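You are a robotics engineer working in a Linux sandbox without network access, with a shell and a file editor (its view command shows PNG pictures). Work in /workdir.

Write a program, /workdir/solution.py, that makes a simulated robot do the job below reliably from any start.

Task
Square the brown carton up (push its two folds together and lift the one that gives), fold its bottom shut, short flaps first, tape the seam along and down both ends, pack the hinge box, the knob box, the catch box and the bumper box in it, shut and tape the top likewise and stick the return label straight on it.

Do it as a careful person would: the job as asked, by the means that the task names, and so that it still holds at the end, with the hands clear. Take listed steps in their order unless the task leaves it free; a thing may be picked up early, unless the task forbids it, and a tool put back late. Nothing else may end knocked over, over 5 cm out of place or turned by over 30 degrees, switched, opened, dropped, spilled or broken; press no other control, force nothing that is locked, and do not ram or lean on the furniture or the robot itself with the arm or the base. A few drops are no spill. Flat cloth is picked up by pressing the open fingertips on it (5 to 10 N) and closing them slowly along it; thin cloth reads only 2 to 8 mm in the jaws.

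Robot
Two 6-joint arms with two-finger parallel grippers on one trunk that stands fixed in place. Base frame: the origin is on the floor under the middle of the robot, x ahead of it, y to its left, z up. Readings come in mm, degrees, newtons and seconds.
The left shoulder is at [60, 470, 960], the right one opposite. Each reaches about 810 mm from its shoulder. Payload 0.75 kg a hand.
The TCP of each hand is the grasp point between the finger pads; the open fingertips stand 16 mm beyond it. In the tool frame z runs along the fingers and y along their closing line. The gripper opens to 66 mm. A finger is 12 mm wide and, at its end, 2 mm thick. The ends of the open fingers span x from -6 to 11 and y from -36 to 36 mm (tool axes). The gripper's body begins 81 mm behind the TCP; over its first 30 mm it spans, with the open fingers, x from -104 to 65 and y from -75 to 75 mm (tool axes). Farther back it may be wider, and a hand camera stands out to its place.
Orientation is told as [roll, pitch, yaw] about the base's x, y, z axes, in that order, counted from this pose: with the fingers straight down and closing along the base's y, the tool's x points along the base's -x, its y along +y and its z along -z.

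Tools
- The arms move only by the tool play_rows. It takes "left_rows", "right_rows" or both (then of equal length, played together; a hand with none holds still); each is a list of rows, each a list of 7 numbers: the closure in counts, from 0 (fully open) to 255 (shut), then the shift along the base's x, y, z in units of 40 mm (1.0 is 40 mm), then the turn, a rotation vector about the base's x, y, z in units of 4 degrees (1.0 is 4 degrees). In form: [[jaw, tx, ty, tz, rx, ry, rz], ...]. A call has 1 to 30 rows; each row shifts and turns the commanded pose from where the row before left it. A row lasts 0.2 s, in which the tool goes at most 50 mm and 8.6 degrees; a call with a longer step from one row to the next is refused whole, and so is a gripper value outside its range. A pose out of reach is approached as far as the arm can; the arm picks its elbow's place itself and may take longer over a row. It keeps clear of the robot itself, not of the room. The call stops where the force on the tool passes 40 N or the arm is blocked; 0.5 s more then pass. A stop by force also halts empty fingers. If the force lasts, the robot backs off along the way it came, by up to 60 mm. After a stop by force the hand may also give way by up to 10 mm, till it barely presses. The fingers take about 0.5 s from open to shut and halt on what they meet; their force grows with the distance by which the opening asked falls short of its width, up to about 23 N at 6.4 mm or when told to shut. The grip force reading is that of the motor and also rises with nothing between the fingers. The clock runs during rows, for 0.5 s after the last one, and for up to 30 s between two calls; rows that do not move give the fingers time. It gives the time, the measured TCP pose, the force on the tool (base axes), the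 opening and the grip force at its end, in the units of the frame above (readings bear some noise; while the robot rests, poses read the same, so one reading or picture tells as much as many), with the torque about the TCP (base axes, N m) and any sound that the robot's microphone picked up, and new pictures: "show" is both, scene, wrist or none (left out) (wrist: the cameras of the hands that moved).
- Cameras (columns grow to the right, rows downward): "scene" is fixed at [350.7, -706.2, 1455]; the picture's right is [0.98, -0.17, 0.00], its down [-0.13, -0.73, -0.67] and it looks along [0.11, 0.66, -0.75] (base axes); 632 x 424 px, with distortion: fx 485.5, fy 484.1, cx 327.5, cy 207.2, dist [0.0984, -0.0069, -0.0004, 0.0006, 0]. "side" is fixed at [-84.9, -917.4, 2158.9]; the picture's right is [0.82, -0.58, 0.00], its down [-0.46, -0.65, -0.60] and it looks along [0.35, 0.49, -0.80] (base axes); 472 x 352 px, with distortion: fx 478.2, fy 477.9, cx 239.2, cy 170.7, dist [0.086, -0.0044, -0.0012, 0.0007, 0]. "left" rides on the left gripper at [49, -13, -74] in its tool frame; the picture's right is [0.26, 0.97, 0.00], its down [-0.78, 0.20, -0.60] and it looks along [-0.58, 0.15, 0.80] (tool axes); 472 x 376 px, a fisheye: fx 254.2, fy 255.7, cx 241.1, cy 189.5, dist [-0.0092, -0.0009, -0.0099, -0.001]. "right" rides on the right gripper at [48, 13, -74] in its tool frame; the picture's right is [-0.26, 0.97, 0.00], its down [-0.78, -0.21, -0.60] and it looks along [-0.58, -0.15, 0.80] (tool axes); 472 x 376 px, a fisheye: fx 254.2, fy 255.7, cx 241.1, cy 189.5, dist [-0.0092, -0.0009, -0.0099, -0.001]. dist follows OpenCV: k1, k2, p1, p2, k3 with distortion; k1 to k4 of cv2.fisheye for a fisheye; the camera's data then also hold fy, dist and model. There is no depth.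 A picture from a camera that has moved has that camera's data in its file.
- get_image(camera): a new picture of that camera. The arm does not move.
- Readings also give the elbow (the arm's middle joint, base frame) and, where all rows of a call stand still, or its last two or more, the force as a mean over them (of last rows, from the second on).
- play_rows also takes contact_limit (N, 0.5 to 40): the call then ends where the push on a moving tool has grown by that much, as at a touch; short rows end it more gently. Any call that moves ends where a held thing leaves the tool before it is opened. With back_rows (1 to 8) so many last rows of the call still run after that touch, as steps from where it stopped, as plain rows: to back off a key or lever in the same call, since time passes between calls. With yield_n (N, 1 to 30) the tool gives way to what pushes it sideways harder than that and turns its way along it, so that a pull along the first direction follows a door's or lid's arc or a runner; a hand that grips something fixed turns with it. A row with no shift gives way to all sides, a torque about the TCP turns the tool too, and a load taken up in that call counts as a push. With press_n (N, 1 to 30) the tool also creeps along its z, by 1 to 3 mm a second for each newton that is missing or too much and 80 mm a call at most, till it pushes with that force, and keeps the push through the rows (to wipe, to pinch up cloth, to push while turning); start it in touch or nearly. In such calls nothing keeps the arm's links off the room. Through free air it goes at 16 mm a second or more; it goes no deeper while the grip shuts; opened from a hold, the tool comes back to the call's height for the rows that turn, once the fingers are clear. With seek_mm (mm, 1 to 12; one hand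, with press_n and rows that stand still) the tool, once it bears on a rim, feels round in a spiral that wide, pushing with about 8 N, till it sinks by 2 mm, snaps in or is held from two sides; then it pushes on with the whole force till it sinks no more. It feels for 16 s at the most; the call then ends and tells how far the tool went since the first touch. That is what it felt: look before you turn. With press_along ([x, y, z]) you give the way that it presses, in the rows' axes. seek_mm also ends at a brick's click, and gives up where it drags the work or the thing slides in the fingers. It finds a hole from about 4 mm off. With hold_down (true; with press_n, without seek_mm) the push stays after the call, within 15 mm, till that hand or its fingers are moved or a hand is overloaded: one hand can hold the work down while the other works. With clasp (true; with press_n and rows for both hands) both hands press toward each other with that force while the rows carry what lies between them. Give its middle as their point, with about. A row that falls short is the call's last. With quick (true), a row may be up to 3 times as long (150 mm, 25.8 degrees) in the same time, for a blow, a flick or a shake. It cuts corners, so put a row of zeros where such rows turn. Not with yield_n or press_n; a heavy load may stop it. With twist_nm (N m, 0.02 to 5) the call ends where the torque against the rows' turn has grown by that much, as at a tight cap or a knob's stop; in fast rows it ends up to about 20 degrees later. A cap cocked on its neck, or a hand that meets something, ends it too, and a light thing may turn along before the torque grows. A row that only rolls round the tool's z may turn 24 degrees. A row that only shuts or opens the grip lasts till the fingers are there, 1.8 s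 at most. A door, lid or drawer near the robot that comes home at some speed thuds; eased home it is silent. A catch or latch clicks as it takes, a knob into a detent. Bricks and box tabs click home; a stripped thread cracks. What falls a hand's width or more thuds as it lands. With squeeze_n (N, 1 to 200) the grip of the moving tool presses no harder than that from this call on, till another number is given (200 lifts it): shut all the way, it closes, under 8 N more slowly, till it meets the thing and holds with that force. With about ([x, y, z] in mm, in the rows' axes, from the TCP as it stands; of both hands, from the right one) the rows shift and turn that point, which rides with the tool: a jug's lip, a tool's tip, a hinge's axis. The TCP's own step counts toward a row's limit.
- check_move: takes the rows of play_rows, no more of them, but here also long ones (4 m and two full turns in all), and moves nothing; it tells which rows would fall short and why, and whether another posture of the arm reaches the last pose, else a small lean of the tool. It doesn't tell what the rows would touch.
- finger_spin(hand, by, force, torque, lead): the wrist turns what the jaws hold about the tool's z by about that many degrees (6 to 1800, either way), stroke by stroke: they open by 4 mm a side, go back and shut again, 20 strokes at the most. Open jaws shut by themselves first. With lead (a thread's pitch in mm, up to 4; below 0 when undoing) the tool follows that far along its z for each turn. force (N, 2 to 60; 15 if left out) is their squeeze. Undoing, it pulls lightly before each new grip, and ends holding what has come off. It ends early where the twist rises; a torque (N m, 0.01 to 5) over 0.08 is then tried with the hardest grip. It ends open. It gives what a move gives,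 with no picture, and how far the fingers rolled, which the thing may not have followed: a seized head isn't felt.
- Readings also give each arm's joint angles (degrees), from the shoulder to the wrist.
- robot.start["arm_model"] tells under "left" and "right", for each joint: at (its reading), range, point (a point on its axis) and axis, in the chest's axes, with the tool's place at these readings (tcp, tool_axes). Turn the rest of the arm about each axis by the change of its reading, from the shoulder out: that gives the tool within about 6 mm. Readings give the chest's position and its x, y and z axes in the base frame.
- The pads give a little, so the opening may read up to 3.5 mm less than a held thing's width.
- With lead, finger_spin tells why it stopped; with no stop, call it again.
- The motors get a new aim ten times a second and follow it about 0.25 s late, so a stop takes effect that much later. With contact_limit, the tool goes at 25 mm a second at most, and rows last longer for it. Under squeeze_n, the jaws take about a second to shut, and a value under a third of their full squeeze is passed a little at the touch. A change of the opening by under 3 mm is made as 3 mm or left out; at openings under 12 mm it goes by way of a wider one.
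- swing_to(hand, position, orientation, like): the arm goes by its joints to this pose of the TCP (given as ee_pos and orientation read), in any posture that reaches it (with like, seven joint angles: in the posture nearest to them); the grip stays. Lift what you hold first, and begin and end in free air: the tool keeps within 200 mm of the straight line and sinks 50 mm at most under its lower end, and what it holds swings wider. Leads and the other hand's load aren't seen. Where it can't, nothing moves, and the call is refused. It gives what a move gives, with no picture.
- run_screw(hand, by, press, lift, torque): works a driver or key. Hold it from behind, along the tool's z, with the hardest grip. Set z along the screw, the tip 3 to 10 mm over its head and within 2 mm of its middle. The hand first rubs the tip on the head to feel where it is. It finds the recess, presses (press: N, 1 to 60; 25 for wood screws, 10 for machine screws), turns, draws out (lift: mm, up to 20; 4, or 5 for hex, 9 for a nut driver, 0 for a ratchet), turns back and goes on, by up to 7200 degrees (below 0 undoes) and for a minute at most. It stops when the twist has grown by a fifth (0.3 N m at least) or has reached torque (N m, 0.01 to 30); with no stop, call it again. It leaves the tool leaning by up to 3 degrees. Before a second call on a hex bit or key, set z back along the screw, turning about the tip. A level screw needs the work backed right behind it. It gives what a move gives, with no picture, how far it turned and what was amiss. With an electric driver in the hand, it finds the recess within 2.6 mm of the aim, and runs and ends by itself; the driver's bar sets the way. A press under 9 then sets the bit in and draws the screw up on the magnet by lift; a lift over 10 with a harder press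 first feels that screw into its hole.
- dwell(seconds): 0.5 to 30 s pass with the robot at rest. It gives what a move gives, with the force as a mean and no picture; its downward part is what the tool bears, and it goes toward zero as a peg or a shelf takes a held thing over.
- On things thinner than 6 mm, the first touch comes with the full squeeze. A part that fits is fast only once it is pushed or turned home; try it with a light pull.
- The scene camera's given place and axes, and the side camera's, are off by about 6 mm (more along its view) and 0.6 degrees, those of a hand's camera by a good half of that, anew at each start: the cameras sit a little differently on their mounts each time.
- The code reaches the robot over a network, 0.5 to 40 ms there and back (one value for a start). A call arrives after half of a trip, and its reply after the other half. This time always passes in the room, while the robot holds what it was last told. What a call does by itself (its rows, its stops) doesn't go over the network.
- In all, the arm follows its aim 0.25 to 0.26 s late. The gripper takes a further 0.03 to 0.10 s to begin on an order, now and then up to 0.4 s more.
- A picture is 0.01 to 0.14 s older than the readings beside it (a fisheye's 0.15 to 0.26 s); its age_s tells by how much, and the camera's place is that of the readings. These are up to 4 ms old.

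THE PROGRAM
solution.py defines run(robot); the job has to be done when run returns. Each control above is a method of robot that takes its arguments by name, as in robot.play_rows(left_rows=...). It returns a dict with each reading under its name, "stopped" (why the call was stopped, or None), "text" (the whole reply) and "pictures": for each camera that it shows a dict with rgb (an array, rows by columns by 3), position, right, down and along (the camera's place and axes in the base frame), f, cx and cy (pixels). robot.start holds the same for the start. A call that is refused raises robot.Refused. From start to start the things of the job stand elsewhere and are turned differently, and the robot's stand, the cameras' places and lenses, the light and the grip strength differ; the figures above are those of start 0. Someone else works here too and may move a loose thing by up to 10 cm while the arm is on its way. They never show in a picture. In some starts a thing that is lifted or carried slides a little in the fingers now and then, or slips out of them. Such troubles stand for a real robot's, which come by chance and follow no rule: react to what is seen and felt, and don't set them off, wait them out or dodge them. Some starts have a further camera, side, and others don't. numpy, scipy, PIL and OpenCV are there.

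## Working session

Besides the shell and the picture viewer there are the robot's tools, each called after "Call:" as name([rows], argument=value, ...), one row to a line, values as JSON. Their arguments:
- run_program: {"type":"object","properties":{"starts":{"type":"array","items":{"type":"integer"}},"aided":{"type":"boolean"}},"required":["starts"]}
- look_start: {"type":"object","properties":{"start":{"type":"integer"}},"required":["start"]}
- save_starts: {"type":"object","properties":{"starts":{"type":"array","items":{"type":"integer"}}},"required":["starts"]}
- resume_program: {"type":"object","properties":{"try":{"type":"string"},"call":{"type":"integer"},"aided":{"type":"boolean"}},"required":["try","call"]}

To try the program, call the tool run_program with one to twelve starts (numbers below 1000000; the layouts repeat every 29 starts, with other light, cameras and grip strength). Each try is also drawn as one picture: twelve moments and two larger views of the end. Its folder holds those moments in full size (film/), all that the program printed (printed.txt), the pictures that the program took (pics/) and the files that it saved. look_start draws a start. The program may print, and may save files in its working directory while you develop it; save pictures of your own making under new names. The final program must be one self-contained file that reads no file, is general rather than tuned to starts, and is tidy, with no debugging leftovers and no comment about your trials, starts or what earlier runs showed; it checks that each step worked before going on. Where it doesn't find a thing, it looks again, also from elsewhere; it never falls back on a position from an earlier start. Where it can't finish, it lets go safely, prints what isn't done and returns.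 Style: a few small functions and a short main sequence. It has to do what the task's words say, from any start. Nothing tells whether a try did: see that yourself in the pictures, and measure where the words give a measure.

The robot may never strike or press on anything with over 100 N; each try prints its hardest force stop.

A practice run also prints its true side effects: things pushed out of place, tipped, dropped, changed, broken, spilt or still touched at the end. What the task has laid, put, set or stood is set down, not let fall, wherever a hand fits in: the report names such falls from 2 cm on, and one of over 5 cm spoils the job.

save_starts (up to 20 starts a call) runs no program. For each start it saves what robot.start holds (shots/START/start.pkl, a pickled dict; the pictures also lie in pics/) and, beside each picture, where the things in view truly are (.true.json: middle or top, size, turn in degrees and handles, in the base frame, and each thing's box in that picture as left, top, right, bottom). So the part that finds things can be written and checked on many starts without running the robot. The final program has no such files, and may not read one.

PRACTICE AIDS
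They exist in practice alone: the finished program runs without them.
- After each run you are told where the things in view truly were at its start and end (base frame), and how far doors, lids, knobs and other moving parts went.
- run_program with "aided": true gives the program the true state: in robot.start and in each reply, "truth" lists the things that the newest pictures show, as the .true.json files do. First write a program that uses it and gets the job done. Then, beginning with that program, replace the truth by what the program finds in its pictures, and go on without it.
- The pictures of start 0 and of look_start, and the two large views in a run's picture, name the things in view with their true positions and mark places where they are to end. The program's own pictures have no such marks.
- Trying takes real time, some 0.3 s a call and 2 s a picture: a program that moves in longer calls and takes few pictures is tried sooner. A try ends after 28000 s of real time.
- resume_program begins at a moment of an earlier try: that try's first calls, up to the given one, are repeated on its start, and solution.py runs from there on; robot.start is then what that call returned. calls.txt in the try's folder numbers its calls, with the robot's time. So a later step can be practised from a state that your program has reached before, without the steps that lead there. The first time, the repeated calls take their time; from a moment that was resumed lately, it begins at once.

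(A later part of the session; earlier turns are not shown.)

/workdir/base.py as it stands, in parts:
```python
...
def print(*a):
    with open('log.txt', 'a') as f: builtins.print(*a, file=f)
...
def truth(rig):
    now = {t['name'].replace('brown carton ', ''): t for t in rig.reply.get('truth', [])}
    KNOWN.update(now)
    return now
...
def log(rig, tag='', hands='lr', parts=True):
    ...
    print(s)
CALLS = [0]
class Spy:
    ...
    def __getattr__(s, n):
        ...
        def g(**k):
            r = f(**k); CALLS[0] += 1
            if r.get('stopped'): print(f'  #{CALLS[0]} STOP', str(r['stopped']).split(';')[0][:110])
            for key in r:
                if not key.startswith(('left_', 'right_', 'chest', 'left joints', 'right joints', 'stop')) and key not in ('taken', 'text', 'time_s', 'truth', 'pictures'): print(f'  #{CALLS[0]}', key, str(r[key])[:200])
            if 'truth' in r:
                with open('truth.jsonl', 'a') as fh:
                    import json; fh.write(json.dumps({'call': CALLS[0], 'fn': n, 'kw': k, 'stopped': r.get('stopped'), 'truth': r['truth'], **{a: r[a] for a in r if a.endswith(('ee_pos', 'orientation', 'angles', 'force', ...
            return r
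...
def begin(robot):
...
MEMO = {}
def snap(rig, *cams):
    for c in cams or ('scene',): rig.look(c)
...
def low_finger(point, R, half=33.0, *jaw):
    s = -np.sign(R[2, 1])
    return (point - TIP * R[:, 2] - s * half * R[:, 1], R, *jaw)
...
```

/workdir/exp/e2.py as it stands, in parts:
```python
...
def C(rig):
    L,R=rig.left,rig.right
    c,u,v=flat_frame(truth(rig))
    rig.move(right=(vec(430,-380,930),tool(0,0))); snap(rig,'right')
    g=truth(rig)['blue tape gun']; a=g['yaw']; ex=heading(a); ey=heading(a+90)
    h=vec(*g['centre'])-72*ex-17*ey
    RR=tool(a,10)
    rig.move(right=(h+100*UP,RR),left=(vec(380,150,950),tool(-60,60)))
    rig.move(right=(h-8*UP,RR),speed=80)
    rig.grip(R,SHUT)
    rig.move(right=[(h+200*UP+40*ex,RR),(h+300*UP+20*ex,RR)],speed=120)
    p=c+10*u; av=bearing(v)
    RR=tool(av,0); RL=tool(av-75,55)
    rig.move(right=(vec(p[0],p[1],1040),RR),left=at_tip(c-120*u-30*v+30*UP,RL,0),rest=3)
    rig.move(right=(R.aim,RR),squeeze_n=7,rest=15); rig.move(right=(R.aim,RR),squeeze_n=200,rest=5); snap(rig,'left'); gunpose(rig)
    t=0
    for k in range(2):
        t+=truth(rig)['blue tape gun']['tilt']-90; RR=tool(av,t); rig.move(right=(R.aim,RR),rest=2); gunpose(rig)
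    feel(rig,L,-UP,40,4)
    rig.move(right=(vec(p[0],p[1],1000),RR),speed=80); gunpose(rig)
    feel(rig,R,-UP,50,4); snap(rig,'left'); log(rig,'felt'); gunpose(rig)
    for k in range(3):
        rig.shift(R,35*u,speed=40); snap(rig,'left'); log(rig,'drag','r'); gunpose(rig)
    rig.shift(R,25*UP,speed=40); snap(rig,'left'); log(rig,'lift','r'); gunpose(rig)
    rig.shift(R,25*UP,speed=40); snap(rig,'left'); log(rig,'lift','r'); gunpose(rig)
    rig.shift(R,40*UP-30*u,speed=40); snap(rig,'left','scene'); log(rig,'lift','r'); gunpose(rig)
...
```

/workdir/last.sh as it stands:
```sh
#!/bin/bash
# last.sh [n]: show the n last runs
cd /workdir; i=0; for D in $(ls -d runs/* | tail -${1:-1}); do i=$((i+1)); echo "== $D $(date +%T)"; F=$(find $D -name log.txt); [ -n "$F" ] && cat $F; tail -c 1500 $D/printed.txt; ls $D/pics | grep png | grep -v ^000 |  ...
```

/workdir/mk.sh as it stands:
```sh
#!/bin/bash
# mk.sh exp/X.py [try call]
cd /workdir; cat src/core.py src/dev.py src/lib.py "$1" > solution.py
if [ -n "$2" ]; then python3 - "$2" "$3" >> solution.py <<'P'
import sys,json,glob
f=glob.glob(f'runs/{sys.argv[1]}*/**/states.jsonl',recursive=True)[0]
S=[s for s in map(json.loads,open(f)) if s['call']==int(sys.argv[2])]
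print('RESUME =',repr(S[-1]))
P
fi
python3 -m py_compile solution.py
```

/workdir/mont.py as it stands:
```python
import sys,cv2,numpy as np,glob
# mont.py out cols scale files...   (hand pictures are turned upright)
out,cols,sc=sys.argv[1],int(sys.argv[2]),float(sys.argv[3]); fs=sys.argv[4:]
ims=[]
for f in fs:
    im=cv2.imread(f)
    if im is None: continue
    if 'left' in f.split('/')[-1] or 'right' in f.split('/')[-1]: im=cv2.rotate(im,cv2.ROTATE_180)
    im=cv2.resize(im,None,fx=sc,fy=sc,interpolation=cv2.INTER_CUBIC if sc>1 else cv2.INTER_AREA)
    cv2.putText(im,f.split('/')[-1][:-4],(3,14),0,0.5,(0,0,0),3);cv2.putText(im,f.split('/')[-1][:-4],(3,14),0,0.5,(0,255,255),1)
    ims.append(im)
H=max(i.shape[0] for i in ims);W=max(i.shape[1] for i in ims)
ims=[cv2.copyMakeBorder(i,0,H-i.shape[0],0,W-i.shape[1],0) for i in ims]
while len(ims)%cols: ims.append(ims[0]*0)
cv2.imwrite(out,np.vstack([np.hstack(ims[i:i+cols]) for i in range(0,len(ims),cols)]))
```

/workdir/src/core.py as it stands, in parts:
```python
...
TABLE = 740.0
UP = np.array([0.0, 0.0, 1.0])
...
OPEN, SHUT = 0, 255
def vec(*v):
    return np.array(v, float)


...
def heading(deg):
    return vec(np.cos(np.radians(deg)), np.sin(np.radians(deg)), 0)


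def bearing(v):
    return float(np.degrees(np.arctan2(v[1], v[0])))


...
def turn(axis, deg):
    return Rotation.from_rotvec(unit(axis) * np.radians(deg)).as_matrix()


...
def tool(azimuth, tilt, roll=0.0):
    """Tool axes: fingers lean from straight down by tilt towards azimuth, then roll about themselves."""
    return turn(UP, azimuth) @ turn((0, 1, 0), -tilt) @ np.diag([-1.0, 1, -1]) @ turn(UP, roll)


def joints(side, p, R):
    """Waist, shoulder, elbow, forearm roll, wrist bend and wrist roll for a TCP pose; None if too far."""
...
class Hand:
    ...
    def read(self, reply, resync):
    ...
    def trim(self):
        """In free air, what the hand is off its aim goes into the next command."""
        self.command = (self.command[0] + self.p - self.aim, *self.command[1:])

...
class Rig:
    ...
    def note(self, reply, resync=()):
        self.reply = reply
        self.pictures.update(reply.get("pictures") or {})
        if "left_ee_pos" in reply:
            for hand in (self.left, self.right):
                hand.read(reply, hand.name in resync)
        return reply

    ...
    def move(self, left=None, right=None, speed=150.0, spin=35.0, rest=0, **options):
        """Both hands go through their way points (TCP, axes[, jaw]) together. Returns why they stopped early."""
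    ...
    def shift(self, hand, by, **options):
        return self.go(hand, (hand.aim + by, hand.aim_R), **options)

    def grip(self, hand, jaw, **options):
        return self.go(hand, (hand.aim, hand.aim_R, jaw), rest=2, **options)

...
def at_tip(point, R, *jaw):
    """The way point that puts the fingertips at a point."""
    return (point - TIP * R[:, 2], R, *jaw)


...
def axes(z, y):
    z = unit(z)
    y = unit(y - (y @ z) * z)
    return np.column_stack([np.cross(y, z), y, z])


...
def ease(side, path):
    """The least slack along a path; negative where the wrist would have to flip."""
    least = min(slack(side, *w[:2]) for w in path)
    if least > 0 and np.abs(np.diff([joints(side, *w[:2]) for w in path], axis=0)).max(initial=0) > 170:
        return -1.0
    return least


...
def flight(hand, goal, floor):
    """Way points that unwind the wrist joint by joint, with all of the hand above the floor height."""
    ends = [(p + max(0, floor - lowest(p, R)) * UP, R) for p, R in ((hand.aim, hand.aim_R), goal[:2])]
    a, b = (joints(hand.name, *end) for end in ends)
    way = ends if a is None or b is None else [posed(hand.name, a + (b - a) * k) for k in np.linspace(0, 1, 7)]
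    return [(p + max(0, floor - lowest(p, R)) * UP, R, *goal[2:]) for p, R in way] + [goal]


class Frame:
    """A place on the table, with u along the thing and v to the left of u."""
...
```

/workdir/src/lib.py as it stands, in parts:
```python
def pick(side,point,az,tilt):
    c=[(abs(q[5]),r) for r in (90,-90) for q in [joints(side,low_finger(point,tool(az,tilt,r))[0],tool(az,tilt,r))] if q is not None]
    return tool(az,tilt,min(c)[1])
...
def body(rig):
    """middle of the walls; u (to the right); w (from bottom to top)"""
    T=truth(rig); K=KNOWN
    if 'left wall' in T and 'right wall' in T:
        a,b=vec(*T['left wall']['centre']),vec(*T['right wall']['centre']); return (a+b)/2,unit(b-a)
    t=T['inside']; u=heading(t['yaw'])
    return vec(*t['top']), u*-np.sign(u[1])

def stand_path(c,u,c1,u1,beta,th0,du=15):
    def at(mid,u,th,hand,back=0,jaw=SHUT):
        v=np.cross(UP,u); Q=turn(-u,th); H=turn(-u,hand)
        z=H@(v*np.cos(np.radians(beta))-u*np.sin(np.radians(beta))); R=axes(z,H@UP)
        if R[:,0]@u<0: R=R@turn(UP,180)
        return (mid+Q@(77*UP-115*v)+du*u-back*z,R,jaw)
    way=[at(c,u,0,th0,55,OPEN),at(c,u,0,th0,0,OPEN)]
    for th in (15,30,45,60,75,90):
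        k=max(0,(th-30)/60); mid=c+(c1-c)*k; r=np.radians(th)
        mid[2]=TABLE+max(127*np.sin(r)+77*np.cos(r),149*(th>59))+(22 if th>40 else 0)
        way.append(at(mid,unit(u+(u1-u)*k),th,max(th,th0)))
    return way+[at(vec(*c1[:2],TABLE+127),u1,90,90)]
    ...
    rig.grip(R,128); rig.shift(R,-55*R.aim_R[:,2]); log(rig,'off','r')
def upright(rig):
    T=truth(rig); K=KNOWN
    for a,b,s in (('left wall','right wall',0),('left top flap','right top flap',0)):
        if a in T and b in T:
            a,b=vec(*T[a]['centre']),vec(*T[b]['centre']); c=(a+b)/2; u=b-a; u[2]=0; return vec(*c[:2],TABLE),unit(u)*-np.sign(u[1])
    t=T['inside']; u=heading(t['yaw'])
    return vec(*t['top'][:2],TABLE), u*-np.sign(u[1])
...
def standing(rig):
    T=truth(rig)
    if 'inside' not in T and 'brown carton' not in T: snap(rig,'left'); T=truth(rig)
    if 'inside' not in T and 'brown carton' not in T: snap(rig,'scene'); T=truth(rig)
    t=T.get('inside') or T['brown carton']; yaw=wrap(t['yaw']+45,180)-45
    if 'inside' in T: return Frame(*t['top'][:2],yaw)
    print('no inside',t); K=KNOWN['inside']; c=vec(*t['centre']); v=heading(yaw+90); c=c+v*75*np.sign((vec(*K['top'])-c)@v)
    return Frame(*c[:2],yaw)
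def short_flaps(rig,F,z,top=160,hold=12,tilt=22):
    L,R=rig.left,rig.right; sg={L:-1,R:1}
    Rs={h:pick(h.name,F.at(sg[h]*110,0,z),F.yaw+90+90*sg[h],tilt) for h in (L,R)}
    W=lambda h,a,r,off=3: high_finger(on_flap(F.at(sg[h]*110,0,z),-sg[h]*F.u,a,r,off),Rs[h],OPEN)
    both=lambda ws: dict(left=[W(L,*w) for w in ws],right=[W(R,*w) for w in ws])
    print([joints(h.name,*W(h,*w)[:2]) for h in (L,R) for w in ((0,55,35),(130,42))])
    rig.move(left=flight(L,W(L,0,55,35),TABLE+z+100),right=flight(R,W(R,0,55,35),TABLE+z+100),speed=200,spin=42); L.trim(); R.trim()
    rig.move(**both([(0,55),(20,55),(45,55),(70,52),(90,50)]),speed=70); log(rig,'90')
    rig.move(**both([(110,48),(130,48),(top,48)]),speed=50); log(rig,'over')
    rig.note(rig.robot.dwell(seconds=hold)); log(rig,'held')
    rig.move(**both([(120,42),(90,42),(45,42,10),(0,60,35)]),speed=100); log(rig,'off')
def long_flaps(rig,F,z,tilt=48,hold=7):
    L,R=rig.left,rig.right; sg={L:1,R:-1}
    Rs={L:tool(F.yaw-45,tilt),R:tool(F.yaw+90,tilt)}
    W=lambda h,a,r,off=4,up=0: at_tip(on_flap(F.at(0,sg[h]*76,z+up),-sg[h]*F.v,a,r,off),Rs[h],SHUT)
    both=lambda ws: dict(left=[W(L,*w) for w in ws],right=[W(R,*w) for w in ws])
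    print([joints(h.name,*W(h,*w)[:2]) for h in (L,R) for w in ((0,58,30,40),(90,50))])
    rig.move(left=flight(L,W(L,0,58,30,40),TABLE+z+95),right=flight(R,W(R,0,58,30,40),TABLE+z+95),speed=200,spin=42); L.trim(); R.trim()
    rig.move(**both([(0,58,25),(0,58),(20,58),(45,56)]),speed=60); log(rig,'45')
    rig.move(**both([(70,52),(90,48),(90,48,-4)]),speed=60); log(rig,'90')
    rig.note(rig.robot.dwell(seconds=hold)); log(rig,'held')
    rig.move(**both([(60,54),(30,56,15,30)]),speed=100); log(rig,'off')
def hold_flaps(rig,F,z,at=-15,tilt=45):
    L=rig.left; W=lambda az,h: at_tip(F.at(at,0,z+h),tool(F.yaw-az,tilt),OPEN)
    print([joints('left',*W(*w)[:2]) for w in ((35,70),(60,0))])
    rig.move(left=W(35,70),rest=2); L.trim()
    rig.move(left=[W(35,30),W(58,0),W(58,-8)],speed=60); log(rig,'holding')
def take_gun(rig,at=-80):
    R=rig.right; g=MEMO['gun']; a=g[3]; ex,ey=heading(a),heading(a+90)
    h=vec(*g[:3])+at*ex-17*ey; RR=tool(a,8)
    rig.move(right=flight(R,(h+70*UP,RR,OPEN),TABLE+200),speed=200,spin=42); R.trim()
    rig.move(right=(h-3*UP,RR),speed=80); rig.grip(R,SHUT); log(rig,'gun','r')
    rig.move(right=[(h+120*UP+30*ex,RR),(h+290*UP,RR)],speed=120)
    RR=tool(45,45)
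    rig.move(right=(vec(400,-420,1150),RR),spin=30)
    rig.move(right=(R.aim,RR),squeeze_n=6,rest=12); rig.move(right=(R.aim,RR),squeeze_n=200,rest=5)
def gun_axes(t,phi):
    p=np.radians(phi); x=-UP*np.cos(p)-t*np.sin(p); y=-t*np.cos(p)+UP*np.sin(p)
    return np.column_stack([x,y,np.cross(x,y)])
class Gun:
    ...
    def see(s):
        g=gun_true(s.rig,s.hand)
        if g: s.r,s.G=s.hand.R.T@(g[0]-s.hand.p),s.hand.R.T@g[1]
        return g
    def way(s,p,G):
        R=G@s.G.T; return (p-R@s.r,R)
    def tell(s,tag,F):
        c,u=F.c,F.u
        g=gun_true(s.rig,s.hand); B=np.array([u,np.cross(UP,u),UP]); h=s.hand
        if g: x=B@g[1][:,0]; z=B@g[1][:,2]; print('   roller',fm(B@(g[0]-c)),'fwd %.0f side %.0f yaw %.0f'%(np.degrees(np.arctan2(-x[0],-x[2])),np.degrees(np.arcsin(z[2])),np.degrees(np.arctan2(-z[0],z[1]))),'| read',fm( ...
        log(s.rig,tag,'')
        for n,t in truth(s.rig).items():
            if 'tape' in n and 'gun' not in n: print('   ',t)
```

```bash
cd /workdir; ./last.sh
```

```text
== runs/036_start6 19:59:11
stand (-99.5, 30, 30) [array([  49.,   17.,  129., -170.,   30.,  100.]), array([ 44.,   9., 115., 179.,   8., 107.]), array([  33.,   19.,   76.,   33.,   58., -104.]), None]
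[at flap] #41 r: tip 403,-97,889 e -2,2,0 F -2,-2,2 w66 | lw=91 carton:506,-75,742 y-80 inside:462,-83,819 y-80
[pinched] #42 r: tip 408,-93,900 e 2,5,10 F -1,0,8 w5 | Kbf=-21 lw=92 carton:511,-74,742 y-80 inside:467,-82,818 y-80
  #43 right hand out of reach, approached as far as the arm can row 8 (row 8: joint 4 at its end (1 is at the shoulder); short by 16.0 mm and 6.0 degrees)
[45] #43 r: tip 457,-89,984 e 0,0,0 F -5,7,-3 w2 | Kbf=-6 lw=91 carton:479,-52,817 y-85 t28 inside:475,-66,905 y-85
  #44 right hand out of reach, approached as far as the arm can row 1 (row 1: joint 4 at its end (1 is at the shoulder); short by 19.0 mm and 5.0 degrees)
[hanging] #44 r: tip 458,-89,986 e 0,0,0 F -2,5,-4 w2 | Kbf=-6 lw=91 carton:480,-56,818 y-84 t28 inside:476,-68,906 y-84
  #45 right hand out of reach, approached as far as the arm can row 1 (row 1: joint 4 at its end (1 is at the shoulder); short by 7.0 mm and 6.0 degrees)
[down] #45 r: tip 459,-88,987 e 0,0,0 F -4,6,-2 w2 | Kbf=-6 lw=91 carton:474,-51,820 y-85 t30 inside:473,-64,908 y-85
[off] #47 r: tip 423,-119,1024 e -0,3,10 F 4,4,-1 w32 | Kbf=-8 lw=85 carton:423,-88,818 y-85 t38 inside:436,-87,906 y-85
[array([-40.,  23.,  79., -17.,  64., -40.]), array([-46.,  37.,  70., -16.,  57., -44.]), array([18., 14., 92., 23., 71.,  6.]), array([27., 23., 94., 25., 57.,  9.])]
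  #48 right hand out of reach, approached as far as the arm can row 2 (row 2: joint 4 at its end (1 is at the shoulder); short by 8.0 mm and 4.0 degrees)
  #49 right hand out of reach, approached as far as the arm can row 1 (row 1: joint 4 at its end (1 is at the shoulder); short by 3.0 mm and 4.0 degrees)
[90] #49 l: tip 347,137,1060 e 0,0,0 F -3,3,-3 w66 | r: tip 430,-127,1050 e 0,0,0 F -2,-2,-2 w66 | Kbf=-7 lw=83 carton:370,-98,742 y-90 inside:325,-99,818 y-90
  #50 right hand out of reach, approached as far as the arm can row 1 (row 1: joint 4 at its end (1 is at the shoulder); short by 4.0 mm and 3.0 degrees)
[over] #50 l: tip 352,131,1051 e 0,0,0 F -3,3,-3 w66 | r: tip 431,-128,1051 e 0,0,0 F -3,-3,-1 w66 | Kbf=-7 lw=83 carton:370,-98,742 y-90 inside:325,-99,818 y-90
[held] #51 l: tip 353,130,1052 e 1,-1,2 F -2,1,-0 w66 | r: tip 432,-128,1052 e 1,1,1 F -2,-0,1 w66 | Kbf=-7 lw=83 carton:370,-98,742 y-90 inside:325,-99,818 y-90
  #52 right hand out of reach, approached as far as the arm can row 1 (row 1: joint 4 at its end (1 is at the shoulder); short by 5.0 mm and 4.0 degrees)
[off] #52 l: tip 358,123,1039 e 0,0,0 F -4,4,-2 w66 | r: tip 434,-130,1045 e 0,0,0 F -3,-4,-1 w66 | Kbf=-7 lw=83 carton:370,-98,742 y-90 inside:325,-99,818 y-90
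[None, None, array([ 90.,   5., 103., -49.,  78., 104.]), array([ 78.,  14., 110., -57.,  60., 111.])]
  #53 right hand out of reach, approached as far as the arm can row 5 (row 5: joint 4 at its end (1 is at the shoulder); short by 8.0 mm and 2.0 degrees)
  #54 right hand out of reach, approached as far as the arm can row 1 (row 1: joint 4 at its end (1 is at the shoulder); short by 12.0 mm and 4.0 degrees)
[45] #54 l: tip 390,35,1024 e 0,0,0 F -6,4,-2 w0 | r: tip 424,-123,1043 e 0,0,0 F 2,2,-0 w0 | Kbf=-7 lw=83 carton:370,-98,742 y-90 inside:325,-99,818 y-90
  #55 right hand out of reach, approached as far as the arm can row 1 (row 1: joint 4 at its end (1 is at the shoulder); short by 11.0 mm and 5.0 degrees)
[90] #55 l: tip 391,25,1014 e 0,0,0 F -5,4,-2 w0 | r: tip 424,-122,1042 e 0,0,0 F 4,4,0 w0 | Kbf=-7 lw=83 carton:370,-98,742 y-90 inside:325,-99,818 y-90
[held] #56 l: tip 391,25,1015 e 0,-1,1 F -3,3,0 w0 | r: tip 423,-122,1043 e -1,-0,0 F 3,2,0 w0 | Kbf=-7 lw=83 carton:370,-98,742 y-90 inside:325,-99,818 y-90
  #57 right hand out of reach, approached as far as the arm can row 1 (row 1: joint 4 at its end (1 is at the shoulder); short by 12.0 mm and 6.0 degrees)
[off] #57 l: tip 391,14,1005 e 0,0,0 F -4,5,-2 w0 | r: tip 422,-122,1042 e 0,0,0 F 4,4,1 w0 | Kbf=-7 lw=83 carton:370,-98,742 y-90 inside:325,-99,818 y-90
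  #58 right hand out of reach, approached as far as the arm can row 2 (row 2: joint 4 at its end (1 is at the shoulder); short by 13.0 mm and 1.0 degrees)
[gun] #61 r: tip 549,-522,747 e 0,0,-3 F -2,0,5 w24 | Kbf=-7 lw=83 carton:370,-98,742 y-90 inside:325,-99,818 y-90
   roller 213,280,366 fwd 72 side 77 yaw 30 | read 213,280,366 aim 209,279,381 F -0,3,-4
[hang] #67 Kbf=-7 lw=83 carton:370,-98,742 y-90 inside:325,-99,818 y-90
046_scene 082_left 083_scene 
```

```bash
cd /workdir; python3 mont.py v/m.png 3 1 P/082_left.png P/083_scene.png runs/036_start6/film/08* runs/036_start6/film/09*  runs/036_start6/film/10* runs/036_start6/film/11*; python3 - <<'E'
import json
for r in ('032','036'):
  for l in open(f'/workdir/runs/{r}_start6/truth.jsonl'):
    l=json.loads(l)
    if 'right_ee_pos' in l and l['call']>=(64 if r=='032' else 59): print(r,l['call'],l['right_ee_pos'],l['right_orientation'],l['right_gripper_width'],l['right_grasp_force'],[ (t['centre'],t['tilt']) for t in l['truth'] if 'gun' in t['name']])
E
```

```text
032 64 [543.8, -524.4, 846.1] [0.1, -8.0, 37.1] 66.1 0.0 [([601.0, -462.0, 769.0], 0)]
032 65 [547.4, -524.1, 764.9] [0.1, -8.2, 36.9] 66.1 0.0 [([601.0, -462.0, 769.0], 0)]
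032 66 [547.0, -522.9, 764.3] [0.0, -8.1, 37.5] 22.4 32.9 [([603.0, -462.0, 769.0], 0)]
032 67 [547.7, -523.4, 1047.5] [0.5, -7.3, 37.2] 21.7 33.0 [([569.0, -480.0, 968.0], 70)]
032 68 [431.5, -377.6, 1169.3] [-1.1, -53.6, -16.5] 21.7 33.7 [([490.0, -388.0, 1084.0], 65)]
032 69 [430.7, -378.1, 1170.9] [-1.4, -54.1, -16.5] 22.0 7.6 [([452.0, -373.0, 1066.0], 97)]
032 70 [430.5, -378.3, 1170.9] [-1.4, -54.1, -16.6] 21.7 32.1 [([452.0, -373.0, 1066.0], 97)]
036 59 [542.1, -524.5, 846.6] [-0.5, -8.2, 36.5] 66.1 0.1 [([601.0, -462.0, 769.0], 0)]
036 60 [547.6, -524.8, 763.4] [-0.5, -8.2, 36.7] 66.1 0.1 [([601.0, -462.0, 769.0], 0)]
036 61 [547.5, -523.3, 762.9] [-0.5, -8.2, 37.4] 23.9 33.3 [([606.0, -469.0, 769.0], 0)]
036 62 [549.7, -523.7, 1048.4] [0.2, -7.5, 37.0] 21.7 33.3 [([606.0, -479.0, 995.0], 48)]
036 63 [401.2, -422.2, 1138.8] [-0.3, -43.7, 45.1] 21.7 32.8 [([468.0, -363.0, 1138.0], 12)]
036 64 [400.7, -422.6, 1137.6] [0.0, -43.8, 44.7] 22.0 7.5 [([467.0, -364.0, 1136.0], 13)]
036 65 [400.5, -422.3, 1138.1] [-0.1, -44.0, 44.9] 21.7 31.8 [([467.0, -363.0, 1137.0], 13)]
```

View /workdir/v/m.png

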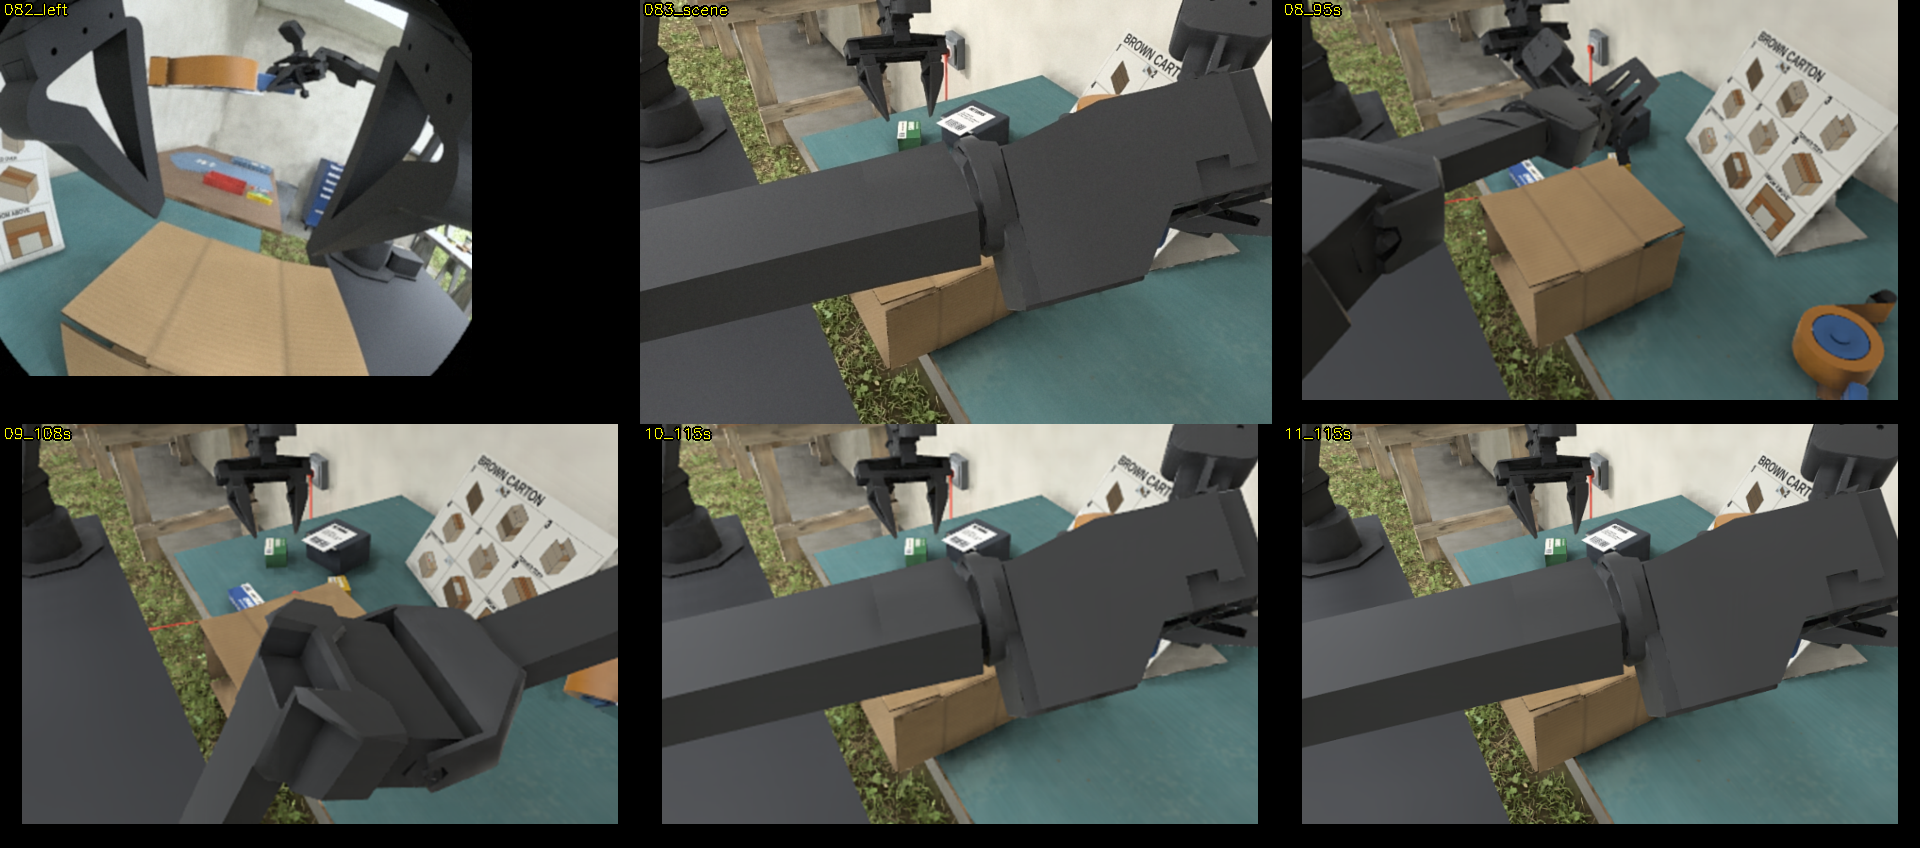

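```bash
cd /workdir; python3 - <<'E'
s=open('src/lib.py').read()
a=s.index('def stand_path'); b=s.index('def upright')
s=s[:a]+'''def stand_path(A,B,beta,th0,du,end=76):
    def at(F,w,z,th,back=0,jaw=SHUT):
        H=turn(-F.u,th); R=axes(H@heading(F.yaw+90+beta),H@UP)
        if R[:,0]@F.u<0: R=R@turn(UP,180)
        return (F.at(du,w,z)-back*R[:,2],R,jaw)
    mix=lambda k: Frame(*(A.c+k*(B.c-A.c))[:2],A.yaw+k*(B.yaw-A.yaw))
    return [at(A,-115,153,th0,55,OPEN),at(A,-115,153,th0,0,OPEN),at(A,-100,200,th0+5),at(A,-75,250,th0+18),at(mix(.15),-45,295,60),
            at(mix(.55),-20,305,68),at(B,-8,305,end),at(B,-8,279,end),at(B,28,262,end),at(B,62,238,end)]
def stand_plan(A,B):
    return max((min(ease('right',stand_path(A,B,b,t,15)),15)-0.2*abs(t-25)-0.1*abs(b-10),b,t) for b in (-20,-10,0,10,20) for t in (20,30,40))
def stand_up(rig,A,B):
    R=rig.right; s,b,t=stand_plan(A,B); way=stand_path(A,B,b,t,15); print('stand',s,b,t)
    rig.move(right=flight(R,way[0],TABLE+175),speed=200,spin=42); R.trim()
    rig.move(right=way[1],speed=80); log(rig,'at flap','r')
    rig.grip(R,SHUT); log(rig,'pinched','r')
    rig.move(right=way[2:7],speed=110); log(rig,'hanging','r')
    rig.move(right=way[7:],speed=70); log(rig,'down','r')
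    rig.grip(R,128); rig.shift(R,-55*R.aim_R[:,2]); log(rig,'off','r')
'''+s[b:]
s=s.replace("def take_gun(rig,at=-80)","def take_gun(rig,at=-95)").replace("(h-3*UP,RR)","(h+2*UP,RR)").replace("h+290*UP","h+300*UP")
open('src/lib.py','w').write(s)
s=open('src/dev.py').read()
s=s.replace("            for key in r:\n","            if 'out of reach' in r.get('text','') and n=='play_rows' and FATAL[0]:\n                print('  FATAL',[str(r[k])[:200] for k in r if 'hand' in k], r['left_joint angles'], r['right_joint angles']); raise SystemExit\n            for key in r:\n").replace("CALLS = [0]","CALLS = [0]; FATAL = [1]")
open('src/dev.py','w').write(s)
E
cat src/core.py src/dev.py src/lib.py > base.py; cat > t_st.py <<'E'
from base import *
import builtins; print=builtins.print
for yaw in (-110,-95,-80,-65):
  for x in (430,480,530):
    o=[]
    for y in (-85,0,100):
        A=Frame(*(vec(x,y,0)+110*heading(yaw))[:2],yaw); o.append([int(v) for v in stand_plan(A,Frame(410,-100,-45))])
    print(yaw,x,o)
A=Frame(506,-75,-80); s,b,t=stand_plan(A,Frame(410,-100,-45)); print(np.array([joints('right',*w[:2]) for w in stand_path(A,Frame(410,-100,-45),b,t,15)]))
E
python3 t_st.py
```

```text
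-110 430 [[14, 10, 30], [14, 10, 30], [14, 10, 30]]
-110 480 [[14, 10, 30], [14, 10, 30], [14, 10, 30]]
-110 530 [[14, 10, 30], [14, 10, 30], [14, 10, 30]]
-95 430 [[14, 10, 30], [14, 10, 30], [14, 10, 30]]
-95 480 [[14, 10, 30], [14, 10, 30], [14, 10, 30]]
-95 530 [[14, 10, 30], [14, 10, 30], [14, 10, 30]]
-80 430 [[14, 10, 30], [14, 10, 30], [14, 10, 30]]
-80 480 [[13, 0, 30], [14, 10, 30], [14, 10, 30]]
-80 530 [[13, 0, 30], [13, 10, 20], [14, 10, 30]]
-65 430 [[12, -10, 30], [13, 0, 20], [13, 0, 30]]
-65 480 [[12, -10, 30], [12, -10, 30], [13, 0, 30]]
-65 530 [[11, -20, 30], [12, -10, 30], [13, 0, 20]]
[[  65.   10.  129. -104.   38.   49.]
 [  60.   19.  122. -112.   36.   54.]
 [  57.   13.  116.  -88.   28.   25.]
 [  51.   11.   99.  -33.   34.  -31.]
 [  45.   15.   81.   -7.   53.  -61.]
 [  41.   17.   73.    6.   66.  -81.]
 [  41.   19.   68.   11.   79.  -97.]
 [  41.   19.   73.   11.   75.  -98.]
 [  41.   27.   64.   11.   76.  -97.]
 [  41.   36.   54.   11.   77.  -96.]]
```

```bash
cd /workdir; cat > exp/f1.py <<'E'
def run(robot):
    rig=begin(robot); L,R=rig.left,rig.right
    snap(rig,'scene'); c,u=body(rig); W=Frame(410,-100,-45)
    rig.move(left=flight(L,(vec(300,170,1080),tool(-45,30)),TABLE+200),speed=200,spin=42)
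    stand_up(rig,Frame(*c[:2],bearing(u)),W); F=standing(rig)
    short_flaps(rig,F,173.3); F=standing(rig)
    long_flaps(rig,F,177.3); F=standing(rig)
    MEMO['gun']=[601,-462,769,37]
    rig.move(left=at_tip(F.at(-90,60,280),tool(F.yaw-35,45),OPEN),right=(R.aim-60*F.v+60*UP,R.aim_R))
    take_gun(rig); snap(rig,'left','scene'); MEMO['gy']=-np.sign(R.R[:,1]@F.u); Gun(rig,R).tell('hang',F)
E
./mk.sh exp/f1.py 023_start6 37
```

```text
(no output)
```

Call:
resume_program(try="023_start6", call=37, aided=true)

```text
start 6: the program ran to its end; ended at 130 s after 29 calls; force stops 0; side effects: return gun is still touched; picture: runs/037_start6/film.png
truly, at the start (base frame, mm): brown carton middle [493.0, -78.0, 742.0], turned -79.0 degrees; hinge box middle [391.0, 192.0, 755.0], turned 93.0 degrees; brown carton inside top [450.0, -86.0, 818.0], turned -79.0 degrees; knob box middle [530.0, 343.0, 760.0], turned -116.0 degrees; catch box middle [477.0, 127.0, 754.0], turned 36.0 degrees; bumper box middle [597.0, 144.0, 752.0], turned -108.0 degrees; return label middle [637.0, 261.0, 815.0], turned -75.0 degrees; brown carton front bottom flap middle [406.0, -94.0, 742.0], turned to 0.0 degrees (shut 90.0, open 0.0); brown carton left bottom flap middle [404.0, -59.0, 748.0], turned to 0.0 degrees (shut 90.0, open 0.0); brown carton back bottom flap middle [434.0, -242.0, 751.0], turned to 0.0 degrees (shut 90.0, open 0.0); label feeder middle [663.0, 268.0, 777.0], turned -75.0 degrees; brown carton right bottom flap middle [444.0, -275.0, 744.0], turned to -0.0 degrees (shut 90.0, open 0.0); brown carton left wall middle [487.0, -43.0, 748.0], turned to 2.0 degrees (shut 90.0, open 0.0); brown carton back wall middle [521.0, -225.0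, 751.0], turned to 178.0 degrees (shut 90.0, open 0.0); brown carton right wall middle [528.0, -260.0, 744.0], turned to 2.0 degrees (shut 90.0, open 0.0); brown carton left top flap middle [570.0, -28.0, 748.0], turned to 0.0 degrees (shut 90.0, open 0.0)
truly, at the end (base frame, mm): brown carton middle [386.0, -115.0, 866.0], turned -45.0 degrees; hinge box middle [391.0, 192.0, 755.0], turned 93.0 degrees; brown carton inside top [441.0, -61.0, 911.0], turned -45.0 degrees; knob box middle [530.0, 343.0, 760.0], turned -116.0 degrees; catch box middle [477.0, 127.0, 754.0], turned 36.0 degrees; bumper box middle [597.0, 144.0, 752.0], turned -108.0 degrees; return label middle [637.0, 261.0, 815.0], turned -75.0 degrees; brown carton back bottom flap middle [472.0, -21.0, 944.0], turned to 44.6 degrees (shut 90.0, open 0.0); blue tape gun middle [392.0, -392.0, 1035.0], turned 175.0 degrees; brown carton left bottom flap middle [388.0, -5.0, 912.0], turned to 92.5 degrees (shut 90.0, open 0.0); brown carton left wall middle [360.0, 21.0, 866.0], turned to 92.1 degrees (shut 90.0, open 0.0); brown carton front bottom flap middle [385.0, -115.0, 955.0], turned to -1.2 degrees (shut 90.0, open 0.0); brown carton back wall middle [491.0, -3.0, 866.0], turned to 87.9 degrees (shut 90.0, open 0.0); brown carton right bottom flap middle [489.0, -112.0, 917.0], turned to 84.3 degrees (shut 90.0, open 0.0); brown carton left top flap middle [360.0, 21.0, 782.0], turned to -0.0 degrees (shut 90.0, open 0.0); brown carton back top flap middle [489.0, -5.0, 778.0], turned to 4.0 degrees (shut 90.0, open 0.0)
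truly, parts that move: brown carton front bottom flap turns from 90 (shut) to 0 (open) degrees: 0 at the start, -2.4 to 12.5 on the way, -1.2 at the end; brown carton left bottom flap turns from 90 (shut) to 0 (open) degrees: 0 at the start, 0 to 152.7 on the way, 92.5 at the end; brown carton back bottom flap turns from 90 (shut) to 0 (open) degrees: 0 at the start, -20.7 to 87.5 on the way, 44.6 at the end; brown carton right bottom flap turns from 90 (shut) to 0 (open) degrees: -0 at the start, -0 to 133.2 on the way, 84.3 at the end; brown carton left wall turns from 90 (shut) to 0 (open) degrees: 2 at the start, 2 to 92.7 on the way, 92.1 at the end; brown carton back wall turns from 90 (shut) to 0 (open) degrees: 178 at the start, 87.3 to 178 on the way, 87.9 at the end; brown carton right wall turns from 90 (shut) to 0 (open) degrees: 2 at the start, 2 to 92.7 on the way, 92.1 at the end; brown carton left top flap turns from 90 (shut) to 0 (open) degrees: 0 at the start, 0 to 0 on the way, -0 at the end
```

```bash
cd /workdir; ./last.sh
```

```text
== runs/037_start6 20:03:07
stand 14.0 10 30
[at flap] #41 r: tip 408,-104,887 e -0,0,2 F -1,-3,2 w66 | lw=91 carton:506,-75,742 y-80 inside:462,-83,819 y-80
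[pinched] #42 r: tip 413,-95,904 e 5,9,18 F -1,0,13 w4 | Kbf=-21 lw=93 carton:509,-75,742 y-80 inside:465,-82,818 y-80
[hanging] #43 r: tip 418,-112,1030 e 2,-1,0 F -5,-4,-4 w2 | Kbf=-8 lw=89 carton:296,-161,901 y-48 t70 inside:343,-129,969 y-48
[down] #44 r: tip 468,-64,966 e 3,-2,3 F -6,-5,-1 w2 | Kbf=6 lw=88 carton:330,-131,876 y-48 t86 inside:388,-86,926 y-48
[off] #46 r: tip 465,-81,1015 e 2,-3,-0 F 2,2,-3 w32 | lw=86 carton:322,-122,866 y-53 t90 inside:383,-76,911 y-53
[array([-64.,   7., 101.,   5.,  50.,  77.]), array([-62.,  25.,  91.,   5.,  42.,  78.]), array([ 22.,  33.,  61.,  21.,  92., -16.]), array([ 29.,  34.,  76.,  23.,  75., -15.])]
[90] #48 l: tip 330,-10,914 e 2,-6,10 F -0,-2,7 w66 | r: tip 435,-145,913 e -2,3,9 F 1,1,6 w66 | Kbf=-2 fbf=-2 lbf=73 lw=87 rbf=72 carton:323,-124,866 y-53 t90 inside:384,-77,911 y-53
[over] #49 l: tip 314,19,862 e 4,-2,5 F 6,-8,-0 w66 | r: tip 444,-159,862 e -12,14,5 F -4,3,2 w66 | Kbf=-2 lbf=151 lw=87 rbf=130 carton:322,-122,866 y-53 t90 inside:384,-77,911 y-53
[held] #50 l: tip 313,19,861 e 3,-2,5 F 4,-6,-2 w66 | r: tip 445,-161,860 e -10,12,3 F -3,2,1 w66 | Kbf=-2 lbf=153 lw=87 rbf=133 carton:322,-122,866 y-53 t90 inside:384,-76,911 y-53
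[off] #51 l: tip 279,63,961 e 2,-2,-0 F 2,-5,0 w66 | r: tip 488,-215,967 e -0,1,6 F -8,-2,-1 w66 | Kbf=-2 lbf=93 lw=87 rbf=80 carton:323,-124,866 y-53 t90 inside:384,-77,911 y-53
[array([-37.,  40.,  48., -44.,  70.,  68.]), array([-45.,  39.,  68., -49.,  51.,  77.]), array([ 64., -16., 126., -41.,  32.,  56.]), array([ 58.,   7., 121., -70.,  17.,  83.])]
[45] #53 l: tip 448,-30,967 e 32,24,7 F 12,0,3 w0 | r: tip 350,-102,958 e -3,-1,-1 F -10,-11,4 w0 | Kbf=25 Ktf=6 fbf=12 lbf=93 lw=91 rbf=81 carton:363,-126,866 y-47 t90 inside:418,-73,911 y-47
[90] #54 l: tip 432,-44,922 e 25,16,9 F 2,1,6 w0 | r: tip 359,-93,918 e -2,1,4 F -4,-2,8 w0 | Kbf=88 Ktf=13 ftf=-3 lbf=93 lw=92 rbf=89 carton:385,-115,866 y-46 t91 inside:441,-60,910 y-46
[held] #55 l: tip 400,-64,916 e -6,-4,3 F 1,-3,4 w0 | r: tip 360,-92,917 e -2,2,4 F -2,-2,7 w0 | Kbf=82 ftf=-4 lbf=93 lw=92 rbf=89 carton:386,-114,866 y-46 t90 inside:441,-60,911 y-46
[off] #56 l: tip 432,-41,1002 e -1,-0,-1 F -1,1,-3 w0 | r: tip 336,-114,1005 e 1,-0,1 F 1,1,-3 w0 | Kbf=45 Ktf=4 lbf=92 lw=92 rbf=84 carton:386,-115,866 y-45 t90 inside:441,-61,911 y-45
[gun] #60 r: tip 537,-531,753 e -0,1,-2 F 1,1,5 w22 | Kbf=45 Ktf=4 lbf=92 lw=92 rbf=84 carton:386,-115,866 y-45 t90 inside:441,-61,911 y-45
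   roller 239,-278,150 fwd 5 side -4 yaw 0 | read 239,-278,150 aim 238,-271,158 F 3,3,-3
[hang] #66 Kbf=45 Ktf=4 lbf=92 lw=92 rbf=84 carton:386,-115,866 y-45 t90 inside:441,-61,911 y-45
047_scene 083_left 084_scene 
```

```bash
cd /workdir; python3 - <<'E'
s=open('src/lib.py').read()
s=s.replace("[at(A,-115,153,th0,55,OPEN),at(A,-115,153,th0,0,OPEN),at(A,-100,200,th0+5)","[at(A,-112,160,th0,55,OPEN),at(A,-112,160,th0,0,OPEN),at(A,-110,180,th0),at(A,-98,210,th0+5)").replace("at(B,62,238,end)]","at(B,66,236,end)]").replace("stand_path(A,B,b,t,15)","stand_path(A,B,b,t,5)")
s=s.replace("rig.grip(R,SHUT); log(rig,'pinched','r')\n    rig.move(right=way[2:7],speed=110); log(rig,'hanging','r')\n    rig.move(right=way[7:]","rig.move(right=way[2],speed=40,rest=2); log(rig,'pinched','r')\n    rig.move(right=way[3:8],speed=110); log(rig,'hanging','r')\n    rig.move(right=way[8:]")
a=s.index('def short_flaps'); b=s.index('def long_flaps')
s=s[:a]+'''def jaw_for(width): return int(round(255*(1-width/66)))
def short_flaps(rig,F,z,hold=10,tilt=20):
    L,R=rig.left,rig.right; sg={L:-1,R:1}
    Rs={h:pick(h.name,F.at(sg[h]*110,0,z),F.yaw+90+90*sg[h],tilt) for h in (L,R)}
    W=lambda h,d,up,w=66: low_finger(F.at(sg[h]*(109-d),0,z+up),Rs[h],-w/2,jaw_for(w))
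    both=lambda ws: dict(left=[W(L,*w) for w in ws],right=[W(R,*w) for w in ws])
    rig.move(left=flight(L,W(L,-35,55),TABLE+z+100),right=flight(R,W(R,-35,55),TABLE+z+100),speed=200,spin=42); L.trim(); R.trim()
    rig.move(**both([(-3,55),(16,52),(37,41),(48,20),(49,3),(45,-15),(40,-35,62)]),speed=70); log(rig,'over')
    rig.move(**both([(35,-45,50),(28,-48,37),(21,-48,24)]),speed=40,squeeze_n=6,rest=3); log(rig,'pinched')
    rig.note(rig.robot.dwell(seconds=hold)); log(rig,'held')
    rig.move(**both([(38,-35),(42,-15),(42,5),(22,38),(-35,60)]),speed=100,squeeze_n=200); log(rig,'off')
'''+s[b:]
s+='''
def tape(rig,F,Z):
    L,R=rig.left,rig.right; MEMO['gy']=-np.sign(R.R[:,1]@F.u); snap(rig,'left'); gun=Gun(rig,R); gun.tell('hang',F)
    P=lambda s,z,phi,w=0: gun.way(F.at(s,w,Z+z),gun_axes(F.u,phi))
    rig.move(right=[P(-60,30,0,-190),P(-165,20,0,-150),P(-165,-20,0)],speed=150,show='scene'); R.trim(); gun.see() or (snap(rig,'left'),gun.see()); gun.tell('hover',F)
    rig.move(right=[P(-140,-58,0),P(-106,-58,0)],speed=60,show='scene'); gun.tell('wall',F)
    rig.move(right=[P(-106,-5,0)],speed=50,show='scene'); gun.tell('up',F)
    rig.move(right=[P(-106,10,2),P(-92,5,4),P(-70,2,6)],speed=40,show='scene'); gun.tell('top',F)
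    A=lambda az,w,z,jaw: at_tip(F.at(-15,w,Z+z),tool(F.yaw-az,45),jaw)
    rig.move(left=[A(58,0,15,OPEN),A(58,55,20,SHUT),A(58,55,-10,SHUT)],speed=70); log(rig,'aside','l')
    rig.move(right=[P(10,2,14),P(95,2,28)],speed=60,show='scene'); gun.tell('along',F)
    rig.move(right=[P(108,1,38),P(112,-6,45),P(102,-20,48)],speed=40,spin=20,show='scene'); gun.tell('corner',F)
    rig.move(right=[P(100,-60,48)],speed=40,show='scene'); gun.tell('down',F)
    rig.move(right=[P(104,-64,30)],speed=40,spin=20,show='scene'); gun.tell('cut',F)
    rig.move(right=[P(160,-50,25),P(170,20,10,-60),P(170,30,0,-200)],speed=120,show='scene'); gun.tell('off',F)
    rig.move(left=at_tip(F.at(-150,60,Z+90),tool(F.yaw-25,40),OPEN),show='both')
'''
open('src/lib.py','w').write(s)
E
cat > exp/f1.py <<'E'
def run(robot):
    rig=begin(robot); L,R=rig.left,rig.right
    snap(rig,'scene'); c,u=body(rig); W=Frame(410,-100,-45)
    rig.move(left=flight(L,(vec(300,170,1080),tool(-45,30)),TABLE+200),speed=200,spin=42)
    stand_up(rig,Frame(*c[:2],bearing(u)),W); F=standing(rig)
    short_flaps(rig,F,173.3); F=standing(rig)
    long_flaps(rig,F,177.3); F=standing(rig)
    MEMO['gun']=[601,-462,769,37]
    rig.move(left=at_tip(F.at(-90,60,280),tool(F.yaw-35,45),OPEN),right=(R.aim-60*F.v+60*UP,R.aim_R))
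    take_gun(rig); hold_flaps(rig,F,179); F=standing(rig); tape(rig,F,179)
E
./mk.sh exp/f1.py 023_start6 37
```

```text
(no output)
```

Call:
resume_program(try="023_start6", call=37, aided=true)

```text
start 6: the program ran to its end; ended at 163 s after 41 calls; force stops 0; side effects: return gun is still touched; picture: runs/038_start6/film.png
truly, at the start (base frame, mm): brown carton middle [493.0, -78.0, 742.0], turned -79.0 degrees; hinge box middle [391.0, 192.0, 755.0], turned 93.0 degrees; brown carton inside top [450.0, -86.0, 818.0], turned -79.0 degrees; knob box middle [530.0, 343.0, 760.0], turned -116.0 degrees; catch box middle [477.0, 127.0, 754.0], turned 36.0 degrees; bumper box middle [597.0, 144.0, 752.0], turned -108.0 degrees; return label middle [637.0, 261.0, 815.0], turned -75.0 degrees; brown carton front bottom flap middle [406.0, -94.0, 742.0], turned to 0.0 degrees (shut 90.0, open 0.0); brown carton left bottom flap middle [404.0, -59.0, 748.0], turned to 0.0 degrees (shut 90.0, open 0.0); brown carton back bottom flap middle [434.0, -242.0, 751.0], turned to 0.0 degrees (shut 90.0, open 0.0); label feeder middle [663.0, 268.0, 777.0], turned -75.0 degrees; brown carton right bottom flap middle [444.0, -275.0, 744.0], turned to -0.0 degrees (shut 90.0, open 0.0); brown carton left wall middle [487.0, -43.0, 748.0], turned to 2.0 degrees (shut 90.0, open 0.0); brown carton back wall middle [521.0, -225.0, 751.0], turned to 178.0 degrees (shut 90.0, open 0.0); brown carton right wall middle [528.0, -260.0, 744.0], turned to 2.0 degrees (shut 90.0, open 0.0); brown carton left top flap middle [570.0, -28.0, 748.0], turned to 0.0 degrees (shut 90.0, open 0.0)
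truly, at the end (base frame, mm): brown carton middle [387.0, -64.0, 866.0], turned -47.0 degrees; hinge box middle [391.0, 192.0, 755.0], turned 93.0 degrees; brown carton inside top [443.0, -11.0, 911.0], turned -47.0 degrees; knob box middle [530.0, 343.0, 760.0], turned -116.0 degrees; catch box middle [479.0, 130.0, 754.0], turned 39.0 degrees; bumper box middle [597.0, 144.0, 752.0], turned -108.0 degrees; return label middle [637.0, 261.0, 815.0], turned -75.0 degrees; brown carton left bottom flap middle [392.0, 44.0, 910.0], turned to 94.9 degrees (shut 90.0, open 0.0); blue tape gun middle [392.0, -252.0, 1107.0], turned 62.0 degrees; brown carton left wall middle [366.0, 71.0, 866.0], turned to 90.6 degrees (shut 90.0, open 0.0); brown carton back bottom flap middle [476.0, 21.0, 940.0], turned to 53.4 degrees (shut 90.0, open 0.0); brown carton front bottom flap middle [387.0, -63.0, 955.0], turned to 1.1 degrees (shut 90.0, open 0.0); brown carton back wall middle [498.0, 42.0, 866.0], turned to 89.4 degrees (shut 90.0, open 0.0); brown carton left top flap middle [366.0, 71.0, 782.0], turned to -0.0 degrees (shut 90.0, open 0.0); brown carton right bottom flap middle [492.0, -65.0, 910.0], turned to 94.5 degrees (shut 90.0, open 0.0); brown carton back top flap middle [497.0, 42.0, 778.0], turned to 1.2 degrees (shut 90.0, open 0.0)
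truly, parts that move: brown carton front bottom flap turns from 90 (shut) to 0 (open) degrees: 0 at the start, -1.5 to 12.6 on the way, 1.1 at the end; brown carton left bottom flap turns from 90 (shut) to 0 (open) degrees: 0 at the start, 0 to 157.6 on the way, 94.9 at the end; brown carton back bottom flap turns from 90 (shut) to 0 (open) degrees: 0 at the start, -22.4 to 90.5 on the way, 53.4 at the end; brown carton right bottom flap turns from 90 (shut) to 0 (open) degrees: -0 at the start, -0 to 156.6 on the way, 94.5 at the end; brown carton left wall turns from 90 (shut) to 0 (open) degrees: 2 at the start, 2 to 91.1 on the way, 90.6 at the end; brown carton back wall turns from 90 (shut) to 0 (open) degrees: 178 at the start, 88.9 to 178 on the way, 89.4 at the end; brown carton right wall turns from 90 (shut) to 0 (open) degrees: 2 at the start, 2 to 91.1 on the way, 87.9 at the end; brown carton left top flap turns from 90 (shut) to 0 (open) degrees: 0 at the start, 0 to 0 on the way, -0 at the end
```

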